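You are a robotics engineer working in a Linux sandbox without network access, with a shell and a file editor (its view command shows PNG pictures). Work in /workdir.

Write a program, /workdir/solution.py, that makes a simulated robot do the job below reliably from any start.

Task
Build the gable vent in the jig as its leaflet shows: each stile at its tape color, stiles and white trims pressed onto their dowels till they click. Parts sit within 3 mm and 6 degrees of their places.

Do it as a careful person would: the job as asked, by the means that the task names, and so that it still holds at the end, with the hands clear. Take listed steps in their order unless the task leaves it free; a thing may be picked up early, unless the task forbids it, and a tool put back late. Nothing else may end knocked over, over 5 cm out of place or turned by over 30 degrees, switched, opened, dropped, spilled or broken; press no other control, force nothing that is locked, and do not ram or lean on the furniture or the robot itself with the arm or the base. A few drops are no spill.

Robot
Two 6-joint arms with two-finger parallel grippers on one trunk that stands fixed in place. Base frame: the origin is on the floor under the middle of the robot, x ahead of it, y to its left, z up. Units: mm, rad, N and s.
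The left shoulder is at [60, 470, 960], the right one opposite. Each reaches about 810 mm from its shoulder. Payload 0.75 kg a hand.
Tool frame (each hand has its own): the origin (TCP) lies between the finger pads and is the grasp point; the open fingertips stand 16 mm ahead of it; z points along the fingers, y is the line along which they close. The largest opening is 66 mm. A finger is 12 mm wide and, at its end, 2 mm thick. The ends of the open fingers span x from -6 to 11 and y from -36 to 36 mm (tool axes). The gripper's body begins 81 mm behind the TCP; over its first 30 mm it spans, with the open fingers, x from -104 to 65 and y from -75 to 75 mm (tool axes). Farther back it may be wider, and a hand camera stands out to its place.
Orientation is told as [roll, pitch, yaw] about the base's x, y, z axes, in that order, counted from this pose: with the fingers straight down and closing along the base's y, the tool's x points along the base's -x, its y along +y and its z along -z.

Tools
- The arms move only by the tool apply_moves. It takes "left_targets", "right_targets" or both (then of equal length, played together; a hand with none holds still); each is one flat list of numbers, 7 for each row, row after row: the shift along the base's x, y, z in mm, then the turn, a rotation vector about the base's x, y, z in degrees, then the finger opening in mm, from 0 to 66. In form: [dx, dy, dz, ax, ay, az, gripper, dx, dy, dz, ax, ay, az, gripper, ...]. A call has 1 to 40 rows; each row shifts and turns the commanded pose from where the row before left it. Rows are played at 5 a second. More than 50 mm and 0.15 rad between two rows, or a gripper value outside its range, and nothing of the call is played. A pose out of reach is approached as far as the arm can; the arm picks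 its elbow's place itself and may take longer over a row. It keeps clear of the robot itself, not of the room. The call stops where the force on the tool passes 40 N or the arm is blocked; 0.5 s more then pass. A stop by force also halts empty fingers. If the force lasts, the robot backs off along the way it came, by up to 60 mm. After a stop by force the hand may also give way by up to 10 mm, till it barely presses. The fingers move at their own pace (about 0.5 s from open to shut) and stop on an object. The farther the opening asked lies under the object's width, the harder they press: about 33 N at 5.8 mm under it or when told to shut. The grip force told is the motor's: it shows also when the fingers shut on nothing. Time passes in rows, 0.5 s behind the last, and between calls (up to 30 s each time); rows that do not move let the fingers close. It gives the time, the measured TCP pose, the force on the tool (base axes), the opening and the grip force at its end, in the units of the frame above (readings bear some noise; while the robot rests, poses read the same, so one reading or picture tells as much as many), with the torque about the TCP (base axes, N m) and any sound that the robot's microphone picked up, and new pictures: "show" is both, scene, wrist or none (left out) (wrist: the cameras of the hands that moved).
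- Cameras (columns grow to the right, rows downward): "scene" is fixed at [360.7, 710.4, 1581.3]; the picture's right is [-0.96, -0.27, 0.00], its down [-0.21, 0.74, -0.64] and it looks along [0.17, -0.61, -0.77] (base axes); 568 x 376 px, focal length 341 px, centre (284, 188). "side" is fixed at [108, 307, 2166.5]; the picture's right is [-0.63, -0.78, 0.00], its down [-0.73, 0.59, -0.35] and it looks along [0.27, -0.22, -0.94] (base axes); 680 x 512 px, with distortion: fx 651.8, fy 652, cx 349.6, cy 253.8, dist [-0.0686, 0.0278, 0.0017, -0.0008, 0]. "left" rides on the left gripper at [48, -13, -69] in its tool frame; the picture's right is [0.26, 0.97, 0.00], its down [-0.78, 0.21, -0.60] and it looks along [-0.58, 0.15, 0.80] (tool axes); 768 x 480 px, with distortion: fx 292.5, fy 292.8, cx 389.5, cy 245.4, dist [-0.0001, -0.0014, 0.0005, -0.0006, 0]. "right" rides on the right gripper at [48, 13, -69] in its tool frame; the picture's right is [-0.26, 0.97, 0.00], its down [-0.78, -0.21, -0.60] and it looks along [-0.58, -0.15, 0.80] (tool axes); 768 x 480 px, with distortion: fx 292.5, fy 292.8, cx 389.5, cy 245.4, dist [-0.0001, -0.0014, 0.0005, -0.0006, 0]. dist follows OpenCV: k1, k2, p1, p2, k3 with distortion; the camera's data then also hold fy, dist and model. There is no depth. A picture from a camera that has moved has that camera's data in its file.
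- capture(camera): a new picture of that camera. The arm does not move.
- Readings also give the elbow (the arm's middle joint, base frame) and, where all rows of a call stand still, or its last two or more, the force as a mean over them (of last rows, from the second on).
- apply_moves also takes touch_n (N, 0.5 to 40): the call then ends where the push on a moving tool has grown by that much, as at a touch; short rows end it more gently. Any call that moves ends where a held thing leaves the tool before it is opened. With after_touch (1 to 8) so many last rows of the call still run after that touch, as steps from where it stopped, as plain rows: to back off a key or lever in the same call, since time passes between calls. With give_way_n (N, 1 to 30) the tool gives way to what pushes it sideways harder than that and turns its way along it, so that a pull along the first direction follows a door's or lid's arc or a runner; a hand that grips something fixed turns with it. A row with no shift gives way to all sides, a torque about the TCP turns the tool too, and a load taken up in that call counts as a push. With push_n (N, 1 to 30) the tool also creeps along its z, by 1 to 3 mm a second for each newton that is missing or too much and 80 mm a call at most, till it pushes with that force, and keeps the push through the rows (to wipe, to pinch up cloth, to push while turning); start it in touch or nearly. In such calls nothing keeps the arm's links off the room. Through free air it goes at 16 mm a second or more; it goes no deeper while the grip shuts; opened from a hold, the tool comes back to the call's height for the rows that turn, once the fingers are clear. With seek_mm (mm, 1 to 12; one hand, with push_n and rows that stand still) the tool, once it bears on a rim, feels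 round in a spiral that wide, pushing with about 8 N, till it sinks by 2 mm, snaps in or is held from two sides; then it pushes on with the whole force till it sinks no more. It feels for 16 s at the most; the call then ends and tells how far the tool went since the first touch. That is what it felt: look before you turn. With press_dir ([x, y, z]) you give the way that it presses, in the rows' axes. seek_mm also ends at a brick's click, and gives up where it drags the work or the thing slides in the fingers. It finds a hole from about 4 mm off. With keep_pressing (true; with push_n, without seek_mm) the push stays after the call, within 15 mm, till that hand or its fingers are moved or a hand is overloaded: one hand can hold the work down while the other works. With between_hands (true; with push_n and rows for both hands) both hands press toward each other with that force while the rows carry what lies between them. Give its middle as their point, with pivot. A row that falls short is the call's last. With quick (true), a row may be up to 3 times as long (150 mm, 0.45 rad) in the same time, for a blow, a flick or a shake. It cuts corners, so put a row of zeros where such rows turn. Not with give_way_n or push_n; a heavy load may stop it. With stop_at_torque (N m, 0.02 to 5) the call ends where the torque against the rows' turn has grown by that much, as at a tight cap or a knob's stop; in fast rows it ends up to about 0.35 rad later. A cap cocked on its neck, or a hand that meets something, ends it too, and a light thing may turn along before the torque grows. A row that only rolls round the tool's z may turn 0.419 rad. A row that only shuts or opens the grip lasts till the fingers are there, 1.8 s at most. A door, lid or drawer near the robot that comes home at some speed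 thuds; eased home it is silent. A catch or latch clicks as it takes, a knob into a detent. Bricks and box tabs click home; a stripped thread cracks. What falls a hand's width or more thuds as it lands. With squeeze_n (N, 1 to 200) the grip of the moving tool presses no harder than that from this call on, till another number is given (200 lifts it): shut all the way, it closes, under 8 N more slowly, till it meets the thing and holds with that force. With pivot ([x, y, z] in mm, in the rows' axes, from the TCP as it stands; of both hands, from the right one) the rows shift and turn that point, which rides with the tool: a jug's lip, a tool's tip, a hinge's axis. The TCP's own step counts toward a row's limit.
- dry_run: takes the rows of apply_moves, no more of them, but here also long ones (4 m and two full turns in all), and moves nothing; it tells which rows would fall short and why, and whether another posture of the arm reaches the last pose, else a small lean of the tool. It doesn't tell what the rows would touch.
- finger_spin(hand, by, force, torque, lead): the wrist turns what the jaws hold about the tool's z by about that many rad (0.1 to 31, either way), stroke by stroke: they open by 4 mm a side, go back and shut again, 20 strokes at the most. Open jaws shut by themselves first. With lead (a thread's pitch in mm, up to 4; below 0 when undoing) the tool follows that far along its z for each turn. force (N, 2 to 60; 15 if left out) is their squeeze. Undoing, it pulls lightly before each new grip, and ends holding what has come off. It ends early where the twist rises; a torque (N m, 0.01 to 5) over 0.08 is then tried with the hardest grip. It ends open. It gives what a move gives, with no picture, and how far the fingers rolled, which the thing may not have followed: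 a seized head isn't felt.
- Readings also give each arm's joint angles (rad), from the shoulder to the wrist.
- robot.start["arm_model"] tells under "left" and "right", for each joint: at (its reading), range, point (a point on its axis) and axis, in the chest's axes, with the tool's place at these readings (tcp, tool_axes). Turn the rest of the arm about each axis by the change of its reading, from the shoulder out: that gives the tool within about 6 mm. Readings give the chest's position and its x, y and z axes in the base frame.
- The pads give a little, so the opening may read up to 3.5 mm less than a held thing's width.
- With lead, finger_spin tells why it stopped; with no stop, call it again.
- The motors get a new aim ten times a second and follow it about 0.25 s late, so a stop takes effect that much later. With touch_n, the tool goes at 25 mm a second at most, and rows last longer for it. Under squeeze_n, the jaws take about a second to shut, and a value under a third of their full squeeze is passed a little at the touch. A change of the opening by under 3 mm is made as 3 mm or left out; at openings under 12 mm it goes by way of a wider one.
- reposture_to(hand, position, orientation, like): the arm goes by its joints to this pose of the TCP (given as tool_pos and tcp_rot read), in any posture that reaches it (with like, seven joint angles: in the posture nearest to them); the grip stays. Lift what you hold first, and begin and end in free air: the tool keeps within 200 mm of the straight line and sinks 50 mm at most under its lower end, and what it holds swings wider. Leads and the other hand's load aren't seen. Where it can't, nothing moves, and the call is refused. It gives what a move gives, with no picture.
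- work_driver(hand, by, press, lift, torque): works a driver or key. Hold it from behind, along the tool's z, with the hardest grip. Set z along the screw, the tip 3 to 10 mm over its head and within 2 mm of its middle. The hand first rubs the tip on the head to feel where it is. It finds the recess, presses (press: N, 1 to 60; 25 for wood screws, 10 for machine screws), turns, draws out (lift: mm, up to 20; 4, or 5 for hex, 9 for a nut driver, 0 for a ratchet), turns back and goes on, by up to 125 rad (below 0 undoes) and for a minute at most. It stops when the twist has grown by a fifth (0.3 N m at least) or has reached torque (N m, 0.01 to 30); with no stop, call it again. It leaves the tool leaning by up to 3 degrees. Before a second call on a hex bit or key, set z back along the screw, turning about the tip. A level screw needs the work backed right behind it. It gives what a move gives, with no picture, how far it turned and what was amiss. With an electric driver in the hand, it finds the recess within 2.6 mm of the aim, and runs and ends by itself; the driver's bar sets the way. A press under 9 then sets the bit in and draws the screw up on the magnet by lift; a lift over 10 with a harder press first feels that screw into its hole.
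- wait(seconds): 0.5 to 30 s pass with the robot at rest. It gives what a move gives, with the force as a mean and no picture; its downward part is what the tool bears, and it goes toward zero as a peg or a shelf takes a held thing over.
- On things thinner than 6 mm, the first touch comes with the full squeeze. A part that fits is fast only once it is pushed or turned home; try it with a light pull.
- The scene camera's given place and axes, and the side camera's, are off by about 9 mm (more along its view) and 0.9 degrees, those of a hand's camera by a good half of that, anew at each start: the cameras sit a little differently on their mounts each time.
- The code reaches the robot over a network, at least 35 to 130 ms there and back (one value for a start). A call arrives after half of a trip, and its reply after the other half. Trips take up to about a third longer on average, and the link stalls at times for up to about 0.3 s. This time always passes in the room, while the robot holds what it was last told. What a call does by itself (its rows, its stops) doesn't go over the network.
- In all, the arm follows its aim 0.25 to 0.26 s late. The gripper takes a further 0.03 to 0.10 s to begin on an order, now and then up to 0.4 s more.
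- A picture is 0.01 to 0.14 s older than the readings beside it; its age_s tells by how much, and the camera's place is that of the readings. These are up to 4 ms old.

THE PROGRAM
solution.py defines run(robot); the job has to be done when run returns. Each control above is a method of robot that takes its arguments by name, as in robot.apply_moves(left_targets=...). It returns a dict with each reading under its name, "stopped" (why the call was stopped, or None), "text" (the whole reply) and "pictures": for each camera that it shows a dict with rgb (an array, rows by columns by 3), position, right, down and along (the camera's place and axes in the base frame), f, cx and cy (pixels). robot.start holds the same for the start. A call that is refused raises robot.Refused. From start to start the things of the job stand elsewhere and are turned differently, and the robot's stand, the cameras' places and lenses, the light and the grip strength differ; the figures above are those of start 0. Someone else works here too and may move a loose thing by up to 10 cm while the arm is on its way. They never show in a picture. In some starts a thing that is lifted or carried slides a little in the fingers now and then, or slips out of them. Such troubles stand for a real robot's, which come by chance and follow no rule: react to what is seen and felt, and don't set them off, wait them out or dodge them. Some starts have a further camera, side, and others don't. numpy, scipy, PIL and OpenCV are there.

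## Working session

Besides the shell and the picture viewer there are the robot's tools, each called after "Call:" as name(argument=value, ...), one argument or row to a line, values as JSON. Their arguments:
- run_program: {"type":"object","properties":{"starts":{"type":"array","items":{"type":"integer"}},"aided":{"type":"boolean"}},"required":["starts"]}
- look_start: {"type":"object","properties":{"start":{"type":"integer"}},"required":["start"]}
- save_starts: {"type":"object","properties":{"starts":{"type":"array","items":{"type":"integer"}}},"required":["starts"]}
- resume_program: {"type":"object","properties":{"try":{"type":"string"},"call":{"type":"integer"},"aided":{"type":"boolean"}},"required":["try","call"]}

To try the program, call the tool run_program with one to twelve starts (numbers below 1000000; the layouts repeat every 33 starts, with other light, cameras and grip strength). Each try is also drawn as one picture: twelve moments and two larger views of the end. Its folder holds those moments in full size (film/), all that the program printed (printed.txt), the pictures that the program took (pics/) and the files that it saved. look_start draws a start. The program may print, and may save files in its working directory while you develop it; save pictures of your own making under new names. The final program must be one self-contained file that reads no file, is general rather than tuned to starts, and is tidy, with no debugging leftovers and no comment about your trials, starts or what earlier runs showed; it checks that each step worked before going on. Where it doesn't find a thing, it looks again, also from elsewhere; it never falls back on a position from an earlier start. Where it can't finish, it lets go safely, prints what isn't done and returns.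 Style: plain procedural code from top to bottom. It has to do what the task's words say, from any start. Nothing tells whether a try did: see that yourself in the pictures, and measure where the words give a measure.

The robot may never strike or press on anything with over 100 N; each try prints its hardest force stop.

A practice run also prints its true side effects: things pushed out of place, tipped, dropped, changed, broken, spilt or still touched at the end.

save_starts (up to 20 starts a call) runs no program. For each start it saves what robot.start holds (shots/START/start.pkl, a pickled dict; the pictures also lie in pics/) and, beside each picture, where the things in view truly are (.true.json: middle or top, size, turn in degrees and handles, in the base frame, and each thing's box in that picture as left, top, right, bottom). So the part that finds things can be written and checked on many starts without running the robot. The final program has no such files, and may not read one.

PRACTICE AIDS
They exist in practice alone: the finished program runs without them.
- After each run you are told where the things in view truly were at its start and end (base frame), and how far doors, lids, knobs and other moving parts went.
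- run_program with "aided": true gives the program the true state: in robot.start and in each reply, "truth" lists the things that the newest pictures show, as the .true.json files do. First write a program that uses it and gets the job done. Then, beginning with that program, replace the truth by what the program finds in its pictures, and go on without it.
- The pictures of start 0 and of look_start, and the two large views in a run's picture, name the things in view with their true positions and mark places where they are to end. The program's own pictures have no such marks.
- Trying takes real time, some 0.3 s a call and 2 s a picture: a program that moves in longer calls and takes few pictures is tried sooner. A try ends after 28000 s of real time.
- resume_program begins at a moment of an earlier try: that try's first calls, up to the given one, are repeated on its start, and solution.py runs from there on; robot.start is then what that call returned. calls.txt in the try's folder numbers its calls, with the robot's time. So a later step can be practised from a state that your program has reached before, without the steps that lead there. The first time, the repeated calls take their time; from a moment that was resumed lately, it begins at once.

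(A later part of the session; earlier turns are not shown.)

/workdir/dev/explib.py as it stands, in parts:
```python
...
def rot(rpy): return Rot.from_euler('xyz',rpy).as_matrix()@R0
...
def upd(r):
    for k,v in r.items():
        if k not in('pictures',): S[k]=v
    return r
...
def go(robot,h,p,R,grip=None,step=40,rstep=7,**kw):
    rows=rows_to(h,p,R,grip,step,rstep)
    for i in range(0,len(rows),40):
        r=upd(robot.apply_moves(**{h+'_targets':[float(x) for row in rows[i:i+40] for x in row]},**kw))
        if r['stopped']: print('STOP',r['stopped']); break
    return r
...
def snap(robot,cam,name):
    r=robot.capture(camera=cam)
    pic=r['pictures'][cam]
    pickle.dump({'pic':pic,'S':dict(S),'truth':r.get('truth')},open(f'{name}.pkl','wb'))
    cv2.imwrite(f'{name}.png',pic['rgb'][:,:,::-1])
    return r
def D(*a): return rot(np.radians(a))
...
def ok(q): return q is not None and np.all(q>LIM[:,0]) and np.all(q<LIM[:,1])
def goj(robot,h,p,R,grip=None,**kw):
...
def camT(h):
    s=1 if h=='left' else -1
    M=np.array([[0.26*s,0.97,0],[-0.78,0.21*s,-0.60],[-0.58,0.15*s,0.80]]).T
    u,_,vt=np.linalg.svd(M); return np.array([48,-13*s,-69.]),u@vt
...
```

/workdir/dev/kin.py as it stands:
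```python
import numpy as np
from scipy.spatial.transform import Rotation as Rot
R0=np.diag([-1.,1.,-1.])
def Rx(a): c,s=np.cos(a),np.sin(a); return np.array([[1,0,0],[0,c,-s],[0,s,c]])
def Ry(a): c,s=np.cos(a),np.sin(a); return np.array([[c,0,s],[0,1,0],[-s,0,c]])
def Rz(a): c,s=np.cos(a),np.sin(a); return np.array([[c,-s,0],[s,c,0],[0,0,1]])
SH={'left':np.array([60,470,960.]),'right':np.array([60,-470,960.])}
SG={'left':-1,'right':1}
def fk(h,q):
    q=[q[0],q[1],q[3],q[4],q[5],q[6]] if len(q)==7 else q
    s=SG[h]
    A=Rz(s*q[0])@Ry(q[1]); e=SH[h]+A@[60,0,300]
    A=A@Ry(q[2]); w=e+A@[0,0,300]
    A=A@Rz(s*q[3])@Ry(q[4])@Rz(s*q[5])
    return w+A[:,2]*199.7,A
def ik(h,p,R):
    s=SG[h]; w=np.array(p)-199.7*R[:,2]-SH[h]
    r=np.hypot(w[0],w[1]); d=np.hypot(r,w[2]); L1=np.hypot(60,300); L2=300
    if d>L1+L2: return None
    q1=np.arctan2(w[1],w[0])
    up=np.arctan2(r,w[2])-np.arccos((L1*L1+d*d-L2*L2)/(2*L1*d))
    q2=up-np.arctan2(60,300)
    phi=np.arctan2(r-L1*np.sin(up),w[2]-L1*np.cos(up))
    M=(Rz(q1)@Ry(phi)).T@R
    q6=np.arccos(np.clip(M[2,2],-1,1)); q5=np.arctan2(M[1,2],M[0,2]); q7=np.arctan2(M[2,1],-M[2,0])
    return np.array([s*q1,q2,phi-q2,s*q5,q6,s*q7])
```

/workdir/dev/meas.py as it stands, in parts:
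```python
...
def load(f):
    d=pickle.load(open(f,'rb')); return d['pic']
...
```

View /workdir/tmp/a.png

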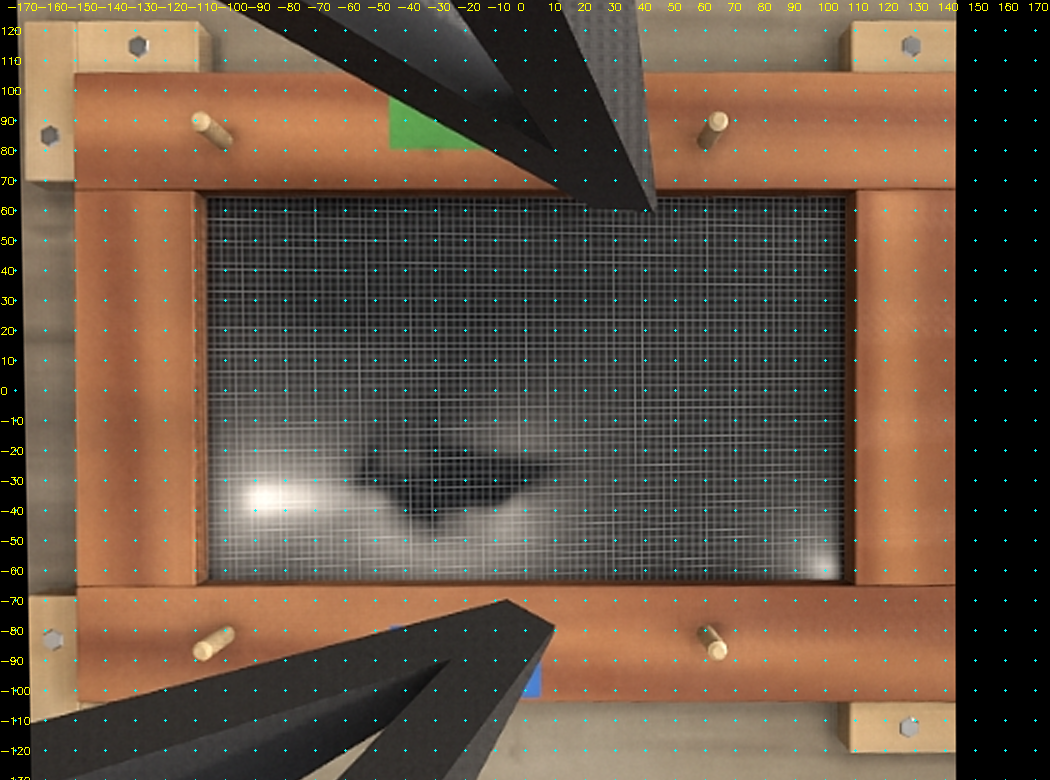

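```bash
cd /workdir; cat > dev/p1_geom.py <<'EOF'
from types import SimpleNamespace as Bag

import cv2
import numpy as np
from scipy.spatial import ConvexHull
from scipy.spatial.transform import Rotation

# ---------------------------------------------------------------- poses (4 x 4, mm)

EX, EY, EZ = np.eye(3)


def unit(v):
    v = np.asarray(v, float)
    return v / np.maximum(np.linalg.norm(v, axis=-1, keepdims=True), 1e-12)


def pose(R=None, p=(0, 0, 0)):
    T = np.eye(4)
    if R is not None:
        T[:3, :3] = R
    T[:3, 3] = p
    return T


def shift(x, y=None, z=None):
    return pose(None, x if y is None else (x, y, z))


def spin(axis, degrees):
    return pose(cv2.Rodrigues(unit(axis) * np.radians(degrees))[0])


def inv(T):
    return pose(T[:3, :3].T, -T[:3, :3].T @ T[:3, 3])


def carry(T, points):
    return np.asarray(points, float) @ T[:3, :3].T + T[:3, 3]


def rotvec(R):
    return Rotation.from_matrix(R[:3, :3]).as_rotvec()


def nudged(T, step, about):
    """T turned by step[3:] (rad) about a point and shifted by step[:3]."""
    R = cv2.Rodrigues(np.asarray(step[3:], float))[0]
    return pose(R, about - R @ about + step[:3]) @ T


def gap(A, B, at=(0, 0, 0)):
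    """Distance (mm) at a point of the body and angle (degrees) between two poses."""
    return (np.linalg.norm(carry(A, at) - carry(B, at)),
            np.degrees(np.linalg.norm(rotvec(A[:3, :3] @ B[:3, :3].T))))


def heading(T):
    return np.degrees(np.arctan2(T[1, 0], T[0, 0]))


def flat(x, y, z, yaw):
    return shift(x, y, z) @ spin(EZ, yaw)


EOF
cat > dev/p2_shapes.py <<'EOF'
# ---------------------------------------------------------------- shapes of the parts
# Each part has its origin in the middle of its underside, x along its length and z up.

WOOD, WHITE, BLUE, GREEN, PINE = range(5)
TABLE_Z = 740.0
FRAME_H = 14.0
STILE_H = 44.0
DOWEL_H = 10.0
SLAT_LEAN = 40.0
SLOT_X = (-60.0, -20.0, 20.0, 60.0, 100.0)
END_SLOT_X = 119.0
DOWEL_Y = 82.0


def box(x0, x1, y0, y1, z0, z1):
    return np.array([(x, y, z) for x in (x0, x1) for y in (y0, y1) for z in (z0, z1)], float)


def dowel(x, y, z, height=DOWEL_H):
    a = np.radians(np.arange(0, 360, 30))
    rings = ((3.0, z), (3.0, z + height - 1.2), (2.0, z + height))
    return np.array([(x + r * np.cos(t), y + r * np.sin(t), h) for r, h in rings for t in a])


def faces_of(points):
    eq = ConvexHull(points).equations
    return eq[np.unique(np.round(eq, 3) + 0.0, axis=0, return_index=True)[1]]


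def inside(planes, points):
    return ((points @ planes[..., :3].transpose(0, 2, 1) + planes[:, None, :, 3]).max(2) < 0).any(0)


def build_shape(blocks, tapes=(), hidden=(), bevel=0.0):
    """Convex blocks (points, stuff) become points along the edges that a camera can see.

    Tapes are flat patches (corners, normal, stuff); hidden blocks only hide edges."""
    solids = [faces_of(p) for p, _ in blocks] + [faces_of(p) for p in hidden]
    most = max(len(f) for f in solids)
    planes = np.array([np.vstack([f] + [f[:1]] * (most - len(f))) for f in solids])
    rows = []

    def line(a, b, n1, n2, stuff, radius):
        n = max(1, int(round(np.linalg.norm(b - a) / 2.0)))
        for t in (np.arange(n) + 0.5) / n:
            rows.append(np.r_[a + t * (b - a), unit(b - a), n1, n2, stuff, radius])

    for (points, stuff), faces in zip(blocks, solids):
        on = np.abs(points @ faces[:, :3].T + faces[:, 3]) < 1e-2
        for i in range(len(faces)):
            for j in range(i):
                ends = points[on[:, i] & on[:, j]]
                if len(ends) == 2:
                    line(*ends, faces[i, :3], faces[j, :3], stuff, 0.0 if stuff == PINE else bevel)
    r = np.array(rows)
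    n1, n2 = r[:, 6:9], r[:, 9:12]
    bend = (n1 * n2).sum(1, keepdims=True)
    off1, off2 = unit(n2 - bend * n1), unit(n1 - bend * n2)
    buried = np.zeros(len(r), bool)
    for n, off in ((n1, off1), (n2, off2)):
        buried |= inside(planes, r[:, :3] + 0.1 * n - 0.3 * off)
    rows = list(r[~buried])
    for corners, normal, stuff in tapes:
        corners = np.array(corners, float)
        for a, b in zip(corners, np.roll(corners, -1, 0)):
            out = unit(np.cross(b - a, normal))
            out *= np.sign(out @ (a - corners.mean(0)))
            line(a + 0.1 * normal, b + 0.1 * normal, normal, out, stuff, 0.0)
    r = np.array(rows)
    corners = np.vstack([p for p, stuff in blocks if stuff != PINE])
    return Bag(planes=planes, at=r[:, :3], along=r[:, 3:6], n1=r[:, 6:9], n2=r[:, 9:12],
               stuff=r[:, 12].astype(int), bevel=r[:, 13], lo=corners.min(0), hi=corners.max(0),
               stuff_of_body=blocks[0][1])


def patch(x0, x1, y0, y1, z):
    return [(x0, y0, z), (x1, y0, z), (x1, y1, z), (x0, y1, z)]


def frame_shape():
    blocks = [(box(-150, 150, *y, 0, FRAME_H), WOOD) for y in ((-105, -66), (66, 105))]
    blocks += [(box(*x, -66, 66, 0, FRAME_H), WOOD) for x in ((-150, -110), (110, 150))]
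    blocks += [(dowel(x, y, FRAME_H, 12.0), PINE) for x in (-100, 60) for y in (-DOWEL_Y, DOWEL_Y)]
    hidden = [box(-110.2, 110.2, -66.2, 66.2, 0, FRAME_H - 6)]
    for sx in (-1, 1):
        for sy in (-1, 1):
            hidden.append(box(sx * 110, sx * 167, sy * 104.9, sy * 122, -1, 10))
            hidden.append(box(sx * 149.9, sx * 167, sy * 68, sy * 122, -1, 10))
    tapes = [(patch(-45, 5, s * 80, s * 103, FRAME_H), EZ, c) for s, c in ((-1, BLUE), (1, GREEN))]
    return build_shape(blocks, tapes, hidden, bevel=0.8)


def stile_shape(colour):
    """The slots face +y on the blue stile and -y on the green one."""
    s = 1 if colour == BLUE else -1
    slope = np.tan(np.radians(SLAT_LEAN))
    walls = [[(-135, 0), (-135, 44)]]
    for x, half, lean, flare in ([(-END_SLOT_X, 6.5, 0, 2.0)] + [(x, 5.85, slope, 2.6) for x in SLOT_X]
                                 + [(END_SLOT_X, 6.5, 0, 2.0)]):
        for side in (-1, 1):
            foot = x + side * half
            walls.append([(foot, 0), (foot - 40 * lean, 40), (foot - 44 * lean + side * flare, 44)])
    walls.append([(135, 0), (135, 44)])
    blocks = [(box(-135, 135, -11 * s, 5 * s, 0, STILE_H), WOOD)]
    for left, right in zip(walls[::2], walls[1::2]):
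        blocks.append((np.array([(x, y * s, z) for x, z in left + right for y in (5, 11)], float), WOOD))
    blocks += [(dowel(x, -3 * s, STILE_H), PINE) for x in (-80, 80)]
    side = [(x, -11 * s, z) for x, z in ((-45, 22), (5, 22), (5, 43), (-45, 43))]
    tapes = [(patch(-45, 5, -10.5 * s, 4.5 * s, STILE_H), EZ, colour), (side, -s * EY, colour)]
    return build_shape(blocks, tapes)


def plain_shape(length, width, height, stuff, dowels=()):
    blocks = [(box(-length / 2, length / 2, -width / 2, width / 2, 0, height), stuff)]
    return build_shape(blocks + [(dowel(x, 0, height), PINE) for x in dowels], bevel=0.8)


SHAPES = {
    "frame": frame_shape(),
    "blue stile": stile_shape(BLUE),
    "green stile": stile_shape(GREEN),
    "end board": plain_shape(147, 12, 44, WOOD, (-35, 35)),
    "slat": plain_shape(146, 8, 49, WOOD),
    "long trim": plain_shape(278, 40, 18, WHITE),
    "short trim": plain_shape(122, 40, 18, WHITE),
}


EOF
cat > dev/p3_vision.py <<'EOF'
# ---------------------------------------------------------------- pictures and edge fitting

def project(view, T, points):
    """Pixels and depths of base-frame points for a camera at T."""
    c = (points - T[:3, 3]) @ T[:3, :3]
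    depth = c[..., 2]
    z = np.maximum(depth, 1.0)
    x, y = np.clip(c[..., 0] / z, -3, 3), np.clip(c[..., 1] / z, -3, 3)
    k1, k2, p1, p2 = view.dist[:4]
    r2 = np.minimum(x * x + y * y, view.widest)
    radial = 1 + k1 * r2 + k2 * r2 * r2
    xd = x * radial + 2 * p1 * x * y + p2 * (r2 + 2 * x * x)
    yd = y * radial + p1 * (r2 + 2 * y * y) + 2 * p2 * x * y
    return np.stack([view.fx * xd + view.cx, view.fy * yd + view.cy], -1), depth


def sample(image, pixels):
    shape = pixels.shape[:-1]
    grid = pixels.reshape(shape[0], -1, 2).astype(np.float32)
    out = cv2.remap(image, grid[..., 0], grid[..., 1], cv2.INTER_LINEAR, borderMode=cv2.BORDER_CONSTANT)
    return out.reshape(shape + image.shape[2:])


def ramp(x, low, high):
    return np.clip((x - low) / (high - low), 0, 1)


def make_view(picture):
    """A picture with its lens, its pose as told, and maps of brightness, tint and kind of stuff."""
    rgb = picture["rgb"].astype(np.float32)
    h, w = rgb.shape[:2]
    u, _, vt = np.linalg.svd(np.column_stack([picture[k] for k in ("right", "down", "along")]))
    view = Bag(rgb=picture["rgb"], fx=picture["f"], fy=picture.get("fy", picture["f"]), w=w, h=h,
               cx=picture["cx"], cy=picture["cy"], dist=np.array(picture.get("dist", np.zeros(5)), float),
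               told=pose(u @ vt, picture["position"]), free=np.ones((h, w), np.float32))
    view.T = view.told.copy()
    view.widest = 1.3 * (w * w + h * h) / (4 * view.fx ** 2)
    soft = np.log(cv2.GaussianBlur(rgb, (0, 0), 1.1) + 6)
    red, yellow = soft[..., 0] - soft[..., 1], soft[..., 1] - soft[..., 2]
    light = soft.mean(2)
    grey = (light > 4.1) & (light < 5.45) & (red > -0.05) & (red < 0.24) & (yellow > -0.05) & (yellow < 0.33)
    cast = (np.median(red[grey]), np.median(yellow[grey])) if grey.sum() > 5000 else (0.09, 0.15)
    red, yellow = red - cast[0], yellow - cast[1]
    view.light, view.red, view.yellow = light, red, yellow
    wood = ramp(red + 0.3 * yellow, 0.12, 0.24)
    view.stuff = np.dstack([
        wood,
        (1 - wood) * ramp(light, 4.0, 4.5) * (1 - ramp(np.abs(red), 0.15, 0.25)),
        ramp(-yellow, 0.25, 0.4) * ramp(-red, 0.15, 0.3),
        ramp(-red, 0.25, 0.4) * ramp(yellow, 0.05, 0.2),
        ramp(red + yellow, 0.02, 0.12) * ramp(light, 3.8, 4.2)]).astype(np.float32)
    view.feature = np.dstack([np.sqrt(cv2.GaussianBlur(rgb, (0, 0), 0.6).mean(2) + 6) / 5.5,
                              1.6 * red, 0.8 * yellow]).astype(np.float32)
    return view


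def hidden_by(planes, eye, points):
    """Which points lie behind one of the convex blocks, seen from the eye."""
    start = planes[..., :3] @ eye + planes[..., 3] + 0.25
    rate = (points - eye) @ planes[..., :3].transpose(0, 2, 1)
    t = -start[:, None, :] / np.where(np.abs(rate) < 1e-9, 1e-9, rate)
    enter = np.where(rate < 0, t, 0).max(2)
    leave = np.where(rate >= 0, t, 1).min(2)
    return (enter < np.minimum(leave, 1)).any(0)


def visible_edges(view, body, bodies, spacing=4.0):
    """The edge points of a body that the view should show, in the body's own axes."""
    s = body.shape
    eye = carry(inv(body.T), view.T[:3, 3])
    ray = unit(eye - s.at)
    f1, f2 = (s.n1 * ray).sum(1), (s.n2 * ray).sum(1)
    taped = (s.stuff == BLUE) | (s.stuff == GREEN)
    outline = (f1 > 0) != (f2 > 0)
    crease = (np.minimum(f1, f2) > 0.12) & ((s.n1 * s.n2).sum(1) < 0.5) & (s.stuff != PINE)
    keep = np.where(taped, f1 > 0.15, outline | crease)
    out = unit(np.cross(s.along, ray))
    out *= np.sign((out * np.where(taped[:, None], s.n2, s.n1 + s.n2)).sum(1))[:, None]
    round_off = np.where(outline[:, None], out, unit(s.n1 + s.n2)) - s.n1 - s.n2
    at = s.at + s.bevel[:, None] * round_off
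    pixels, depth = project(view, view.T, carry(body.T, at))
    step = np.linalg.norm(project(view, view.T, carry(body.T, at + 2 * s.along))[0] - pixels, axis=1)
    keep &= (depth > 15) & (step > 0.4) & (sample(view.free, pixels[:, None])[:, 0] > 0.99)
    keep &= (np.arange(len(at)) * 0.618034) % 1 < step / spacing
    index = np.flatnonzero(keep)
    for other in bodies:
        if len(index):
            to_other = inv(other.T) @ body.T
            lifted = s.at[index] + 0.2 * out[index]
            index = index[~hidden_by(other.shape.planes, carry(to_other, eye), carry(to_other, lifted))]
    return Bag(view=view, body=body, at=at[index], along=s.along[index], out=out[index],
               stuff=s.stuff[index], outline=(outline | taped)[index],
               weight=np.clip(step[index] / spacing, 1, 2.5))


def search_edges(e, reach):
    """For each edge point: places across the edge where the picture has a fitting step, with scores."""
    view, T = e.view, e.body.T
    e.pixel = project(view, view.T, carry(T, e.at))[0]
    tangent = unit(project(view, view.T, carry(T, e.at + 0.5 * e.along))[0] - e.pixel)
    e.normal = np.column_stack([-tangent[:, 1], tangent[:, 0]])
    outward = project(view, view.T, carry(T, e.at + 0.5 * e.out))[0] - e.pixel
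    e.normal *= np.where((e.normal * outward).sum(1) < 0, -1, 1)[:, None]
    offsets = np.arange(-reach - 3, reach + 4.0)
    across = e.pixel[:, None] + offsets[None, :, None] * e.normal[:, None]
    strips = [sample(view.feature, across + k * tangent[:, None]) for k in (-2.5, -1, 1, 2.5)]
    profile = np.mean(strips, 0)
    size = np.linalg.norm(profile[:, 2:] - profile[:, :-2], axis=2)
    lengthwise = np.linalg.norm(strips[0] - strips[3], axis=2)[:, 1:-1]
    left, mid, right = size[:, 1:-3], size[:, 2:-2], size[:, 3:-1]
    peak = (mid > left) & (mid >= right)
    e.offset = offsets[3:-3] + np.clip(0.5 * (right - left) / np.maximum(2 * mid - left - right, 1e-6), -0.5, 0.5)
    own = np.zeros(across.shape[:2], np.float32)
    for stuff in np.unique(e.stuff):
        rows = e.stuff == stuff
        own[rows] = sample(np.ascontiguousarray(view.stuff[..., stuff]), across[rows])
    inner, outer = np.maximum(own[:, :-6], own[:, 1:-5]), own[:, 6:]
    brighter = ramp(profile[:, 1:-5, 0] - profile[:, 5:-1, 0], -0.05, 0.1)
    contrast = np.where((e.stuff == WHITE)[:, None], 0.2 + 0.8 * brighter, 1 - 0.45 * outer)
    likely = inner * np.where(e.outline[:, None], contrast, 0.6 * outer)
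    free = sample(view.free, across)
    strength = np.maximum(mid - 0.7 * lengthwise[:, 2:-2] - 0.015, 0)
    e.score = peak * likely * strength / (strength + 0.07) * (np.minimum(free[:, :-6], free[:, 6:]) > 0.99)


def matched(e, width):
    """Distance to the likeliest steps near each edge point, and how much that match counts."""
    pixel = project(e.view, e.view.T, carry(e.body.T, e.at))[0]
    miss = e.offset - ((pixel - e.pixel) * e.normal).sum(1)[:, None]
    pull = e.score * np.exp(-0.5 * (miss / width) ** 2)
    total = (pull * e.score).sum(1)
    return (pull * e.score * miss).sum(1) / (total + 1e-9), pull.max(1)


def cross_matrix(v):
    return np.array([[0, -v[2], v[1]], [v[2], 0, -v[0]], [-v[1], v[0], 0]])


def tie(node, sigma, to=None, about=(0, 0, 0), expect=None):
    """A prior on a view's or body's pose, alone or relative to another one.

    sigma: mm along and degrees about the node's own axes, at its point `about`."""
    sigma = np.repeat(sigma, 3) if len(sigma) == 2 else np.array(sigma, float)
    expect = node.T if expect is None else expect
    return Bag(node=node, to=to, T=expect.copy() if to is None else inv(to.T) @ expect,
               about=np.array(about, float), sigma=np.r_[sigma[:3], np.radians(sigma[3:])])


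def fit(views, bodies, ties, widths=(8, 5, 3, 1.5, 1.0), others=()):
    """Moves the tied views and bodies till the bodies' edges lie on the pictures' edges.

    Gives for each body the share and number of its edge points that found a match."""
    nodes = list({id(t.node): t.node for t in ties}.values())
    slot = {id(n): slice(6 * i, 6 * i + 6) for i, n in enumerate(nodes)}
    centre = np.mean([b.T[:3, 3] for b in bodies], 0)
    edges, H, strain = [], np.eye(6 * len(nodes)), 0.0
    for stage, width in enumerate(widths):
        if stage % 2 == 0:
            edges = [visible_edges(v, b, list(bodies) + list(others), 4.0 if width < 4 else 7.0)
                     for v in views for b in bodies if id(v) in slot or id(b) in slot]
            edges = [e for e in edges if len(e.at)]
        for e in edges:
            search_edges(e, int(2.5 * width + 2))
        for _ in range(4):
            H, g, strain = np.zeros((6 * len(nodes),) * 2), np.zeros(6 * len(nodes)), 0.0
            for e in edges:
                miss, weight = matched(e, width)
                X = carry(e.body.T, e.at)
                base = project(e.view, e.view.T, X)[0]
                slope = np.column_stack([((project(e.view, e.view.T, X + 0.1 * a)[0] - base) * e.normal).sum(1)
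                                         for a in np.eye(3)]) * 10
                J = np.zeros((len(X), len(g)))
                for node, sign in ((e.body, 1), (e.view, -1)):
                    if id(node) in slot:
                        J[:, slot[id(node)]] = sign * np.hstack([slope, np.cross(X - centre, slope)])
                weight = weight * e.weight / (3.0 * width) ** 2 * 2
                H += J.T @ (J * weight[:, None])
                g += J.T @ (weight * miss)
            for t in ties:
                want = t.T if t.to is None else t.to.T @ t.T
                at, axes = carry(t.node.T, t.about), want[:3, :3].T
                miss = np.r_[axes @ (carry(want, t.about) - at), axes @ rotvec(want @ inv(t.node.T))] / t.sigma
                rate = np.block([[axes, -axes @ cross_matrix(at - centre)], [np.zeros((3, 3)), axes]])
                J = np.zeros((6, len(g)))
                for node, sign in ((t.node, 1), (t.to, -1)):
                    if id(node) in slot:
                        J[:, slot[id(node)]] = sign * rate / t.sigma[:, None]
                H += J.T @ J
                g += J.T @ miss
                strain += miss @ miss
            step = np.linalg.solve(H, g)
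            for n in nodes:
                n.T = nudged(n.T, step[slot[id(n)]], centre)
    result = Bag(edges=edges, strain=strain, spread=np.linalg.inv(H), slot=slot, centre=centre, total=0.0)
    for e in edges:
        e.hit = matched(e, 1.2)[1]
        result.total += (e.hit * e.weight).sum()
    return result


def support(result, body=None, view=None):
    """Share and number of edge points that were found again in the pictures."""
    hits = [e.hit > 0.12 for e in result.edges if (body is None or e.body is body) and (view is None or e.view is view)]
    hits = np.concatenate(hits) if hits else np.zeros(0)
    return hits.sum() / max(len(hits), 1), int(hits.sum())


EOF
cat > dev/dbg.py <<'EOF'
def overlay(view, res=None, bodies=(), sc=1.0, crop=None):
    im=view.rgb[:,:,::-1].copy()
    im=np.where(view.free[...,None]>0.99,im,im//2+np.array([40,0,0],np.uint8))
    im=cv2.resize(im,None,fx=sc,fy=sc,interpolation=cv2.INTER_CUBIC)
    es=[e for e in res.edges if e.view is view] if res is not None else [visible_edges(view,b,bodies) for b in bodies]
    for e in es:
        if not len(e.at): continue
        px=project(view,view.T,carry(e.body.T,e.at))[0]
        hit=getattr(e,'hit',np.ones(len(px)))
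        for p,hh in zip(px,hit):
            q=(p+0.5)*sc-0.5
            cv2.circle(im,(int(q[0]*16),int(q[1]*16)),int(16*0.8),(255,255,0) if hh>0.12 else (255,0,255),-1,cv2.LINE_AA,4)
    if crop: im=im[int(crop[1]*sc):int(crop[3]*sc),int(crop[0]*sc):int(crop[2]*sc)]
    return im
def grid(ims,cols):
    ims=list(ims)
    while len(ims)%cols: ims.append(np.zeros_like(ims[0]))
    return np.vstack([np.hstack(ims[i:i+cols]) for i in range(0,len(ims),cols)])
EOF
cat > dev/env.py <<'EOF'
import glob,pickle,time,json,sys
for _f in sorted(glob.glob('/workdir/dev/p[0-9]_*.py'))+['/workdir/dev/dbg.py']:
    exec(compile(open(_f).read(),_f,'exec'))
np.set_printoptions(precision=2,suppress=True,linewidth=160)
def ld(f): return pickle.load(open(f,'rb'))
EOF
cat > tmp/t1.py <<'EOF'
exec(open('dev/env.py').read())
ims=[]
for f,fr in [('005_start7/f1',(430,30)),('005_start7/f3',(430,30)),('005_start7/f5',(430,30)),('004_start0/frame2',(580,-20))]:
    v=make_view(ld(f'runs/{f}.pkl')['pic'])
    b=Bag(shape=SHAPES['frame'],T=flat(*fr,740,-90))
    t=time.time(); r=fit([v],[b],[tie(v,(10,5),about=(0,0,85))],widths=(20,14,8,5,3,1.5,1,1))
    print(f,time.time()-t,support(r),gap(v.T,v.told,(0,0,85)),carry(v.T,(0,0,85))-carry(v.told,(0,0,85)),np.degrees(rotvec(v.T@inv(v.told))))
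    ims.append(overlay(v,r))
cv2.imwrite('tmp/a.png',grid(ims,2))
EOF
python3 tmp/t1.py
```

```text
005_start7/f1 0.07280421257019043 (np.float64(0.7125340599455041), 523) (np.float64(9.75078183465291), np.float64(1.6944895651609417)) [ 0.45 -3.27 -9.17] [ 1.53 -0.71  0.09]
005_start7/f3 0.07870054244995117 (np.float64(0.601010101010101), 476) (np.float64(6.737647354053657), np.float64(1.3376886367661003)) [-0.32 -5.66 -3.64] [-0.89 -0.56 -0.83]
005_start7/f5 0.07898759841918945 (np.float64(0.6073968705547653), 427) (np.float64(7.5914430336421495), np.float64(2.0031825901171842)) [ 1.46 -5.07 -5.46] [ 0.71 -1.87 -0.12]
004_start0/frame2 0.06563210487365723 (np.float64(0.7279029462738301), 420) (np.float64(1.0798026461412706), np.float64(3.9618414081089237)) [ 0.73 -0.51 -0.6 ] [ 1.77 -1.53 -3.19]
```

View /workdir/tmp/a.png

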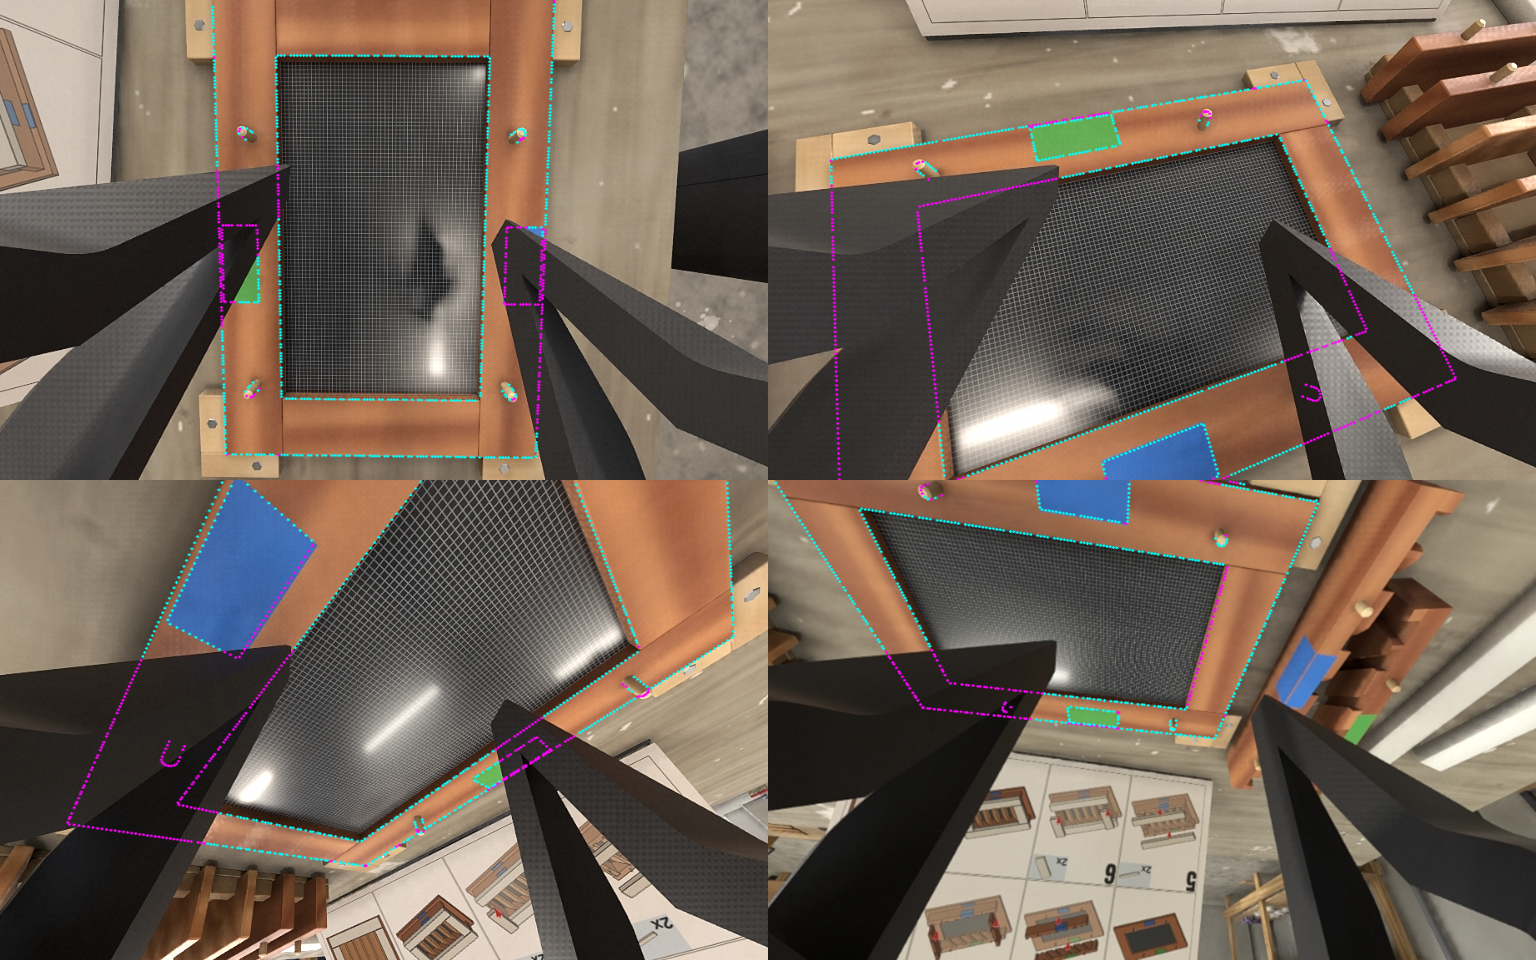

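```bash
cd /workdir; cat > tmp/t2.py <<'EOF'
exec(open('dev/env.py').read())
R0=np.diag([-1.,1,-1])
ims=[]
for s in range(12):
    d=ld(f'shots/{s}/start.pkl'); o=''
    for h in('left','right'):
        T=pose(Rotation.from_euler('xyz',d[h+'_tcp_rot']).as_matrix()@R0,d[h+'_tool_pos'])
        v=make_view(d['pictures'][h]); M=inv(T)@v.told
        o+=f'{M[:3,3]} {np.degrees(rotvec(M))} f{v.fx} {v.cx} {v.cy}|'
        if h=='left': ims.append(v.rgb[130:290,250:550,::-1])
    if s<5: print(o)
for i in ims:
    pass
ims=[np.ascontiguousarray(i) for i in ims]
for i in ims:
    cv2.drawMarker(i,(40,35),(0,255,255),0,6); cv2.drawMarker(i,(256,89),(0,255,255),0,6)
cv2.imwrite('tmp/a.png',grid(ims,4))
EOF
python3 tmp/t2.py
cat > dev/exp4.py <<'EOF'
def run(robot):
    upd(robot.start)
    fr=None
    for t in robot.start['truth'] if isinstance(robot.start['truth'],list) else robot.start['truth']['things']:
        if t['name']=='screen frame': fr=np.array(t['centre'])
    rng=np.random.default_rng(1)
    for h,o in (('left','right'),('right','left')):
        sg=1 if h=='left' else -1
        goj(robot,o,[300,-sg*450,1000],D(0,0,0))
        poses=[]
        while len(poses)<24:
            p=np.r_[fr[0]+rng.uniform(-180,70),fr[1]+sg*rng.uniform(-60,200),rng.uniform(850,960)]
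            R=rot([0,0,rng.uniform(-np.pi,np.pi)]); R=Rot.from_rotvec(np.r_[rng.uniform(-.7,.7,2),0]).as_matrix()@R
            q=ik(h,p,R)
            if not ok(q) or abs(q[3])>1.5: continue
            t,M=camT(h); c=(R@M).T@(fr-(p+R@t))
            if c[2]<100 or abs(c[0]/c[2])>0.5 or not -0.6<c[1]/c[2]<0.1: continue
            poses.append((q[5],p,R))
        poses.sort(key=lambda a:a[0])
        goj(robot,h,poses[0][1]+[0,0,80],poses[0][2])
        for i,(_,p,R) in enumerate(poses):
            r=goj(robot,h,p,R); snap(robot,h,f'{h}{i:02d}')
        go(robot,h,p+[0,0,60],R)
EOF
cat dev/kin.py dev/explib.py dev/exp4.py > solution.py
```

```text
[ 47.91 -11.28 -69.49] [-31.11 -24.    72.46] f292.5 389.5 245.4|[ 47.28  13.81 -68.61] [-25.58 -33.4  100.85] f292.5 389.5 245.4|
[ 47.88 -11.51 -69.37] [-31.18 -23.92  72.51] f292.5 389.5 245.4|[ 47.1   13.94 -68.8 ] [-25.66 -33.47 100.96] f292.5 389.5 245.4|
[ 47.83 -11.58 -69.92] [-31.14 -24.12  72.46] f292.5 389.5 245.4|[ 47.4   13.77 -68.71] [-25.8  -33.51 100.77] f292.5 389.5 245.4|
[ 48.35 -11.72 -69.27] [-31.21 -23.89  72.38] f292.5 389.5 245.4|[ 45.86  13.38 -66.54] [-25.7  -33.14 100.76] f292.5 389.5 245.4|
[ 47.82 -11.85 -69.95] [-31.06 -23.88  72.49] f292.5 389.5 245.4|[ 47.45  14.04 -68.58] [-25.59 -33.39 100.88] f292.5 389.5 245.4|
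```

View /workdir/tmp/a.png

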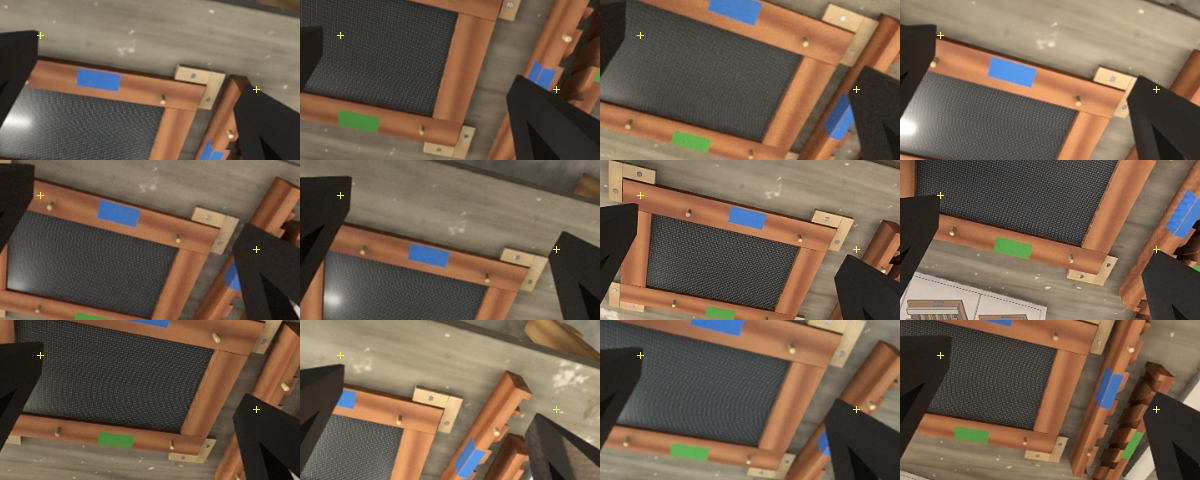

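Call:
run_program(
  starts=[2,12,16],
  aided=true,
)

```text
start 2: the program ran to its end; ended at 121 s after 101 calls; force stops 0; side effects: none; picture: runs/007_start2/film.png
truly, at the start (base frame, mm): end board middle [510.0, -244.0, 773.0], turned -94.0 degrees; end board middle [544.0, -246.0, 773.0], turned -94.0 degrees; cedar slat middle [341.0, -233.0, 770.0], turned -94.0 degrees; cedar slat middle [375.0, -235.0, 770.0], turned -94.0 degrees; cedar slat middle [409.0, -237.0, 770.0], turned -94.0 degrees; cedar slat middle [442.0, -240.0, 770.0], turned -94.0 degrees; cedar slat middle [476.0, -242.0, 770.0], turned -94.0 degrees; blue taped stile middle [483.0, 212.0, 767.0], turned 1.0 degrees; green taped stile middle [441.0, 293.0, 767.0], turned 0.0 degrees; long trim middle [509.0, 376.0, 749.0], turned 12.0 degrees; long trim middle [517.0, 487.0, 749.0], turned -7.0 degrees; short trim middle [479.0, -398.0, 749.0], turned -2.0 degrees; short trim middle [645.0, -375.0, 749.0], turned 15.0 degrees; screen frame middle [480.0, 30.0, 753.0], turned -90.0 degrees; slat rack middle [442.0, -240.0, 750.0], turned -94.0 degrees
truly, at the end (base frame, mm): end board middle [510.0, -244.0, 773.0], turned -94.0 degrees; end board middle [544.0, -246.0, 773.0], turned -94.0 degrees; cedar slat middle [341.0, -233.0, 770.0], turned -94.0 degrees; cedar slat middle [375.0, -235.0, 770.0], turned -94.0 degrees; cedar slat middle [409.0, -237.0, 770.0], turned -94.0 degrees; cedar slat middle [442.0, -240.0, 770.0], turned -94.0 degrees; cedar slat middle [476.0, -242.0, 770.0], turned -94.0 degrees; blue taped stile middle [483.0, 212.0, 767.0], turned 1.0 degrees; green taped stile middle [441.0, 293.0, 767.0], turned 0.0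 degrees; long trim middle [509.0, 376.0, 749.0], turned 12.0 degrees; long trim middle [517.0, 487.0, 749.0], turned -7.0 degrees; short trim middle [479.0, -398.0, 749.0], turned -2.0 degrees; short trim middle [645.0, -375.0, 749.0], turned 15.0 degrees; screen frame middle [480.0, 30.0, 753.0], turned -90.0 degrees; slat rack middle [442.0, -240.0, 750.0], turned -94.0 degrees
unreachable left [321.00119194  51.2889805  958.07336821] [ 1.19041612  0.25395322  1.70529268 -0.6143934   0.85531103  3.07076752]
big swing [ 0.983  0.66   0.817 -0.002  1.691  0.977] [ 1.19041612  0.38050361  1.81140538 -0.76981445  0.67531295 -2.99816677]

start 12: the program ran to its end; ended at 116 s after 101 calls; force stops 0; side effects: none; picture: runs/007_start12/film.png
truly, at the start (base frame, mm): end board middle [526.0, -206.0, 773.0], turned -84.0 degrees; end board middle [560.0, -202.0, 773.0], turned -84.0 degrees; cedar slat middle [357.0, -224.0, 770.0], turned -84.0 degrees; cedar slat middle [391.0, -221.0, 770.0], turned -84.0 degrees; cedar slat middle [425.0, -217.0, 770.0], turned -84.0 degrees; cedar slat middle [459.0, -213.0, 770.0], turned -84.0 degrees; cedar slat middle [492.0, -209.0, 770.0], turned -84.0 degrees; blue taped stile middle [440.0, 295.0, 767.0], turned 1.0 degrees; green taped stile middle [451.0, 360.0, 767.0], turned 0.0 degrees; long trim middle [477.0, 416.0, 749.0], turned -3.0 degrees; long trim middle [474.0, 562.0, 749.0], turned 171.0 degrees; short trim middle [393.0, -406.0, 749.0], turned 79.0 degrees; short trim middle [527.0, -346.0, 749.0], turned -5.0 degrees; slat rack middle [459.0, -213.0, 750.0], turned -84.0 degrees; screen frame middle [480.0, 80.0, 753.0], turned -90.0 degrees
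truly, at the end (base frame, mm): end board middle [526.0, -206.0, 773.0], turned -84.0 degrees; end board middle [560.0, -202.0, 773.0], turned -84.0 degrees; cedar slat middle [357.0, -224.0, 770.0], turned -84.0 degrees; cedar slat middle [391.0, -221.0, 770.0], turned -84.0 degrees; cedar slat middle [425.0, -217.0, 770.0], turned -84.0 degrees; cedar slat middle [459.0, -213.0, 770.0], turned -84.0 degrees; cedar slat middle [492.0, -209.0, 770.0], turned -84.0 degrees; blue taped stile middle [440.0, 295.0, 767.0], turned 1.0 degrees; green taped stile middle [451.0, 360.0, 767.0], turned 0.0 degrees; long trim middle [477.0, 416.0, 749.0], turned -3.0 degrees; long trim middle [474.0, 562.0, 749.0], turned 171.0 degrees; short trim middle [393.0, -406.0, 749.0], turned 79.0 degrees; short trim middle [527.0, -346.0, 749.0], turned -5.0 degrees; screen frame middle [480.0, 80.0, 753.0], turned -90.0 degrees; slat rack middle [459.0, -213.0, 750.0], turned -84.0 degrees; gable vent leaflet middle [808.0, 77.0, 873.0], turned -83.0 degrees
unreachable left [321.00119194 101.2889805  958.07336821] [ 1.13955438  0.11643316  1.90004019 -0.63087549  0.78171104  3.06472312]
big swing [0.949 0.497 1.054 0.    1.613 0.946] [ 1.13955438  0.26051868  2.00800842 -0.83808438  0.59319166 -2.95217339]

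start 16: the program ran to its end; ended at 120 s after 101 calls; force stops 0; side effects: none; picture: runs/007_start16/film.png
truly, at the start (base frame, mm): end board middle [553.0, -250.0, 773.0], turned -89.0 degrees; end board middle [587.0, -249.0, 773.0], turned -89.0 degrees; cedar slat middle [383.0, -254.0, 770.0], turned -89.0 degrees; cedar slat middle [417.0, -253.0, 770.0], turned -89.0 degrees; cedar slat middle [451.0, -252.0, 770.0], turned -89.0 degrees; cedar slat middle [485.0, -252.0, 770.0], turned -89.0 degrees; cedar slat middle [519.0, -251.0, 770.0], turned -89.0 degrees; blue taped stile middle [472.0, 229.0, 767.0], turned -170.0 degrees; green taped stile middle [507.0, 301.0, 767.0], turned -4.0 degrees; long trim middle [460.0, 390.0, 749.0], turned 6.0 degrees; long trim middle [511.0, 569.0, 749.0], turned -9.0 degrees; short trim middle [406.0, -440.0, 749.0], turned 105.0 degrees; short trim middle [601.0, -438.0, 749.0], turned -64.0 degrees; slat rack middle [485.0, -252.0, 750.0], turned -89.0 degrees; screen frame middle [480.0, 30.0, 753.0], turned -90.0 degrees
truly, at the end (base frame, mm): end board middle [553.0, -250.0, 773.0], turned -89.0 degrees; end board middle [587.0, -249.0, 773.0], turned -89.0 degrees; cedar slat middle [383.0, -254.0, 770.0], turned -89.0 degrees; cedar slat middle [417.0, -253.0, 770.0], turned -89.0 degrees; cedar slat middle [451.0, -252.0, 770.0], turned -89.0 degrees; cedar slat middle [485.0, -252.0, 770.0], turned -89.0 degrees; cedar slat middle [519.0, -251.0, 770.0], turned -89.0 degrees; blue taped stile middle [472.0, 229.0, 767.0], turned -170.0 degrees; green taped stile middle [507.0, 301.0, 767.0], turned -4.0 degrees; long trim middle [460.0, 390.0, 749.0], turned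 6.0 degrees; long trim middle [511.0, 569.0, 749.0], turned -9.0 degrees; short trim middle [406.0, -440.0, 749.0], turned 105.0 degrees; short trim middle [601.0, -438.0, 749.0], turned -64.0 degrees; screen frame middle [480.0, 30.0, 753.0], turned -90.0 degrees; slat rack middle [485.0, -252.0, 750.0], turned -89.0 degrees
unreachable left [321.00119194  51.2889805  958.07336821] [ 1.19041612  0.25395322  1.70529268 -0.6143934   0.85531103  3.07076752]
big swing [0.986 0.691 0.742 0.    1.735 0.983] [ 1.19041612  0.38050361  1.81140538 -0.76981445  0.67531295 -2.99816677]
```

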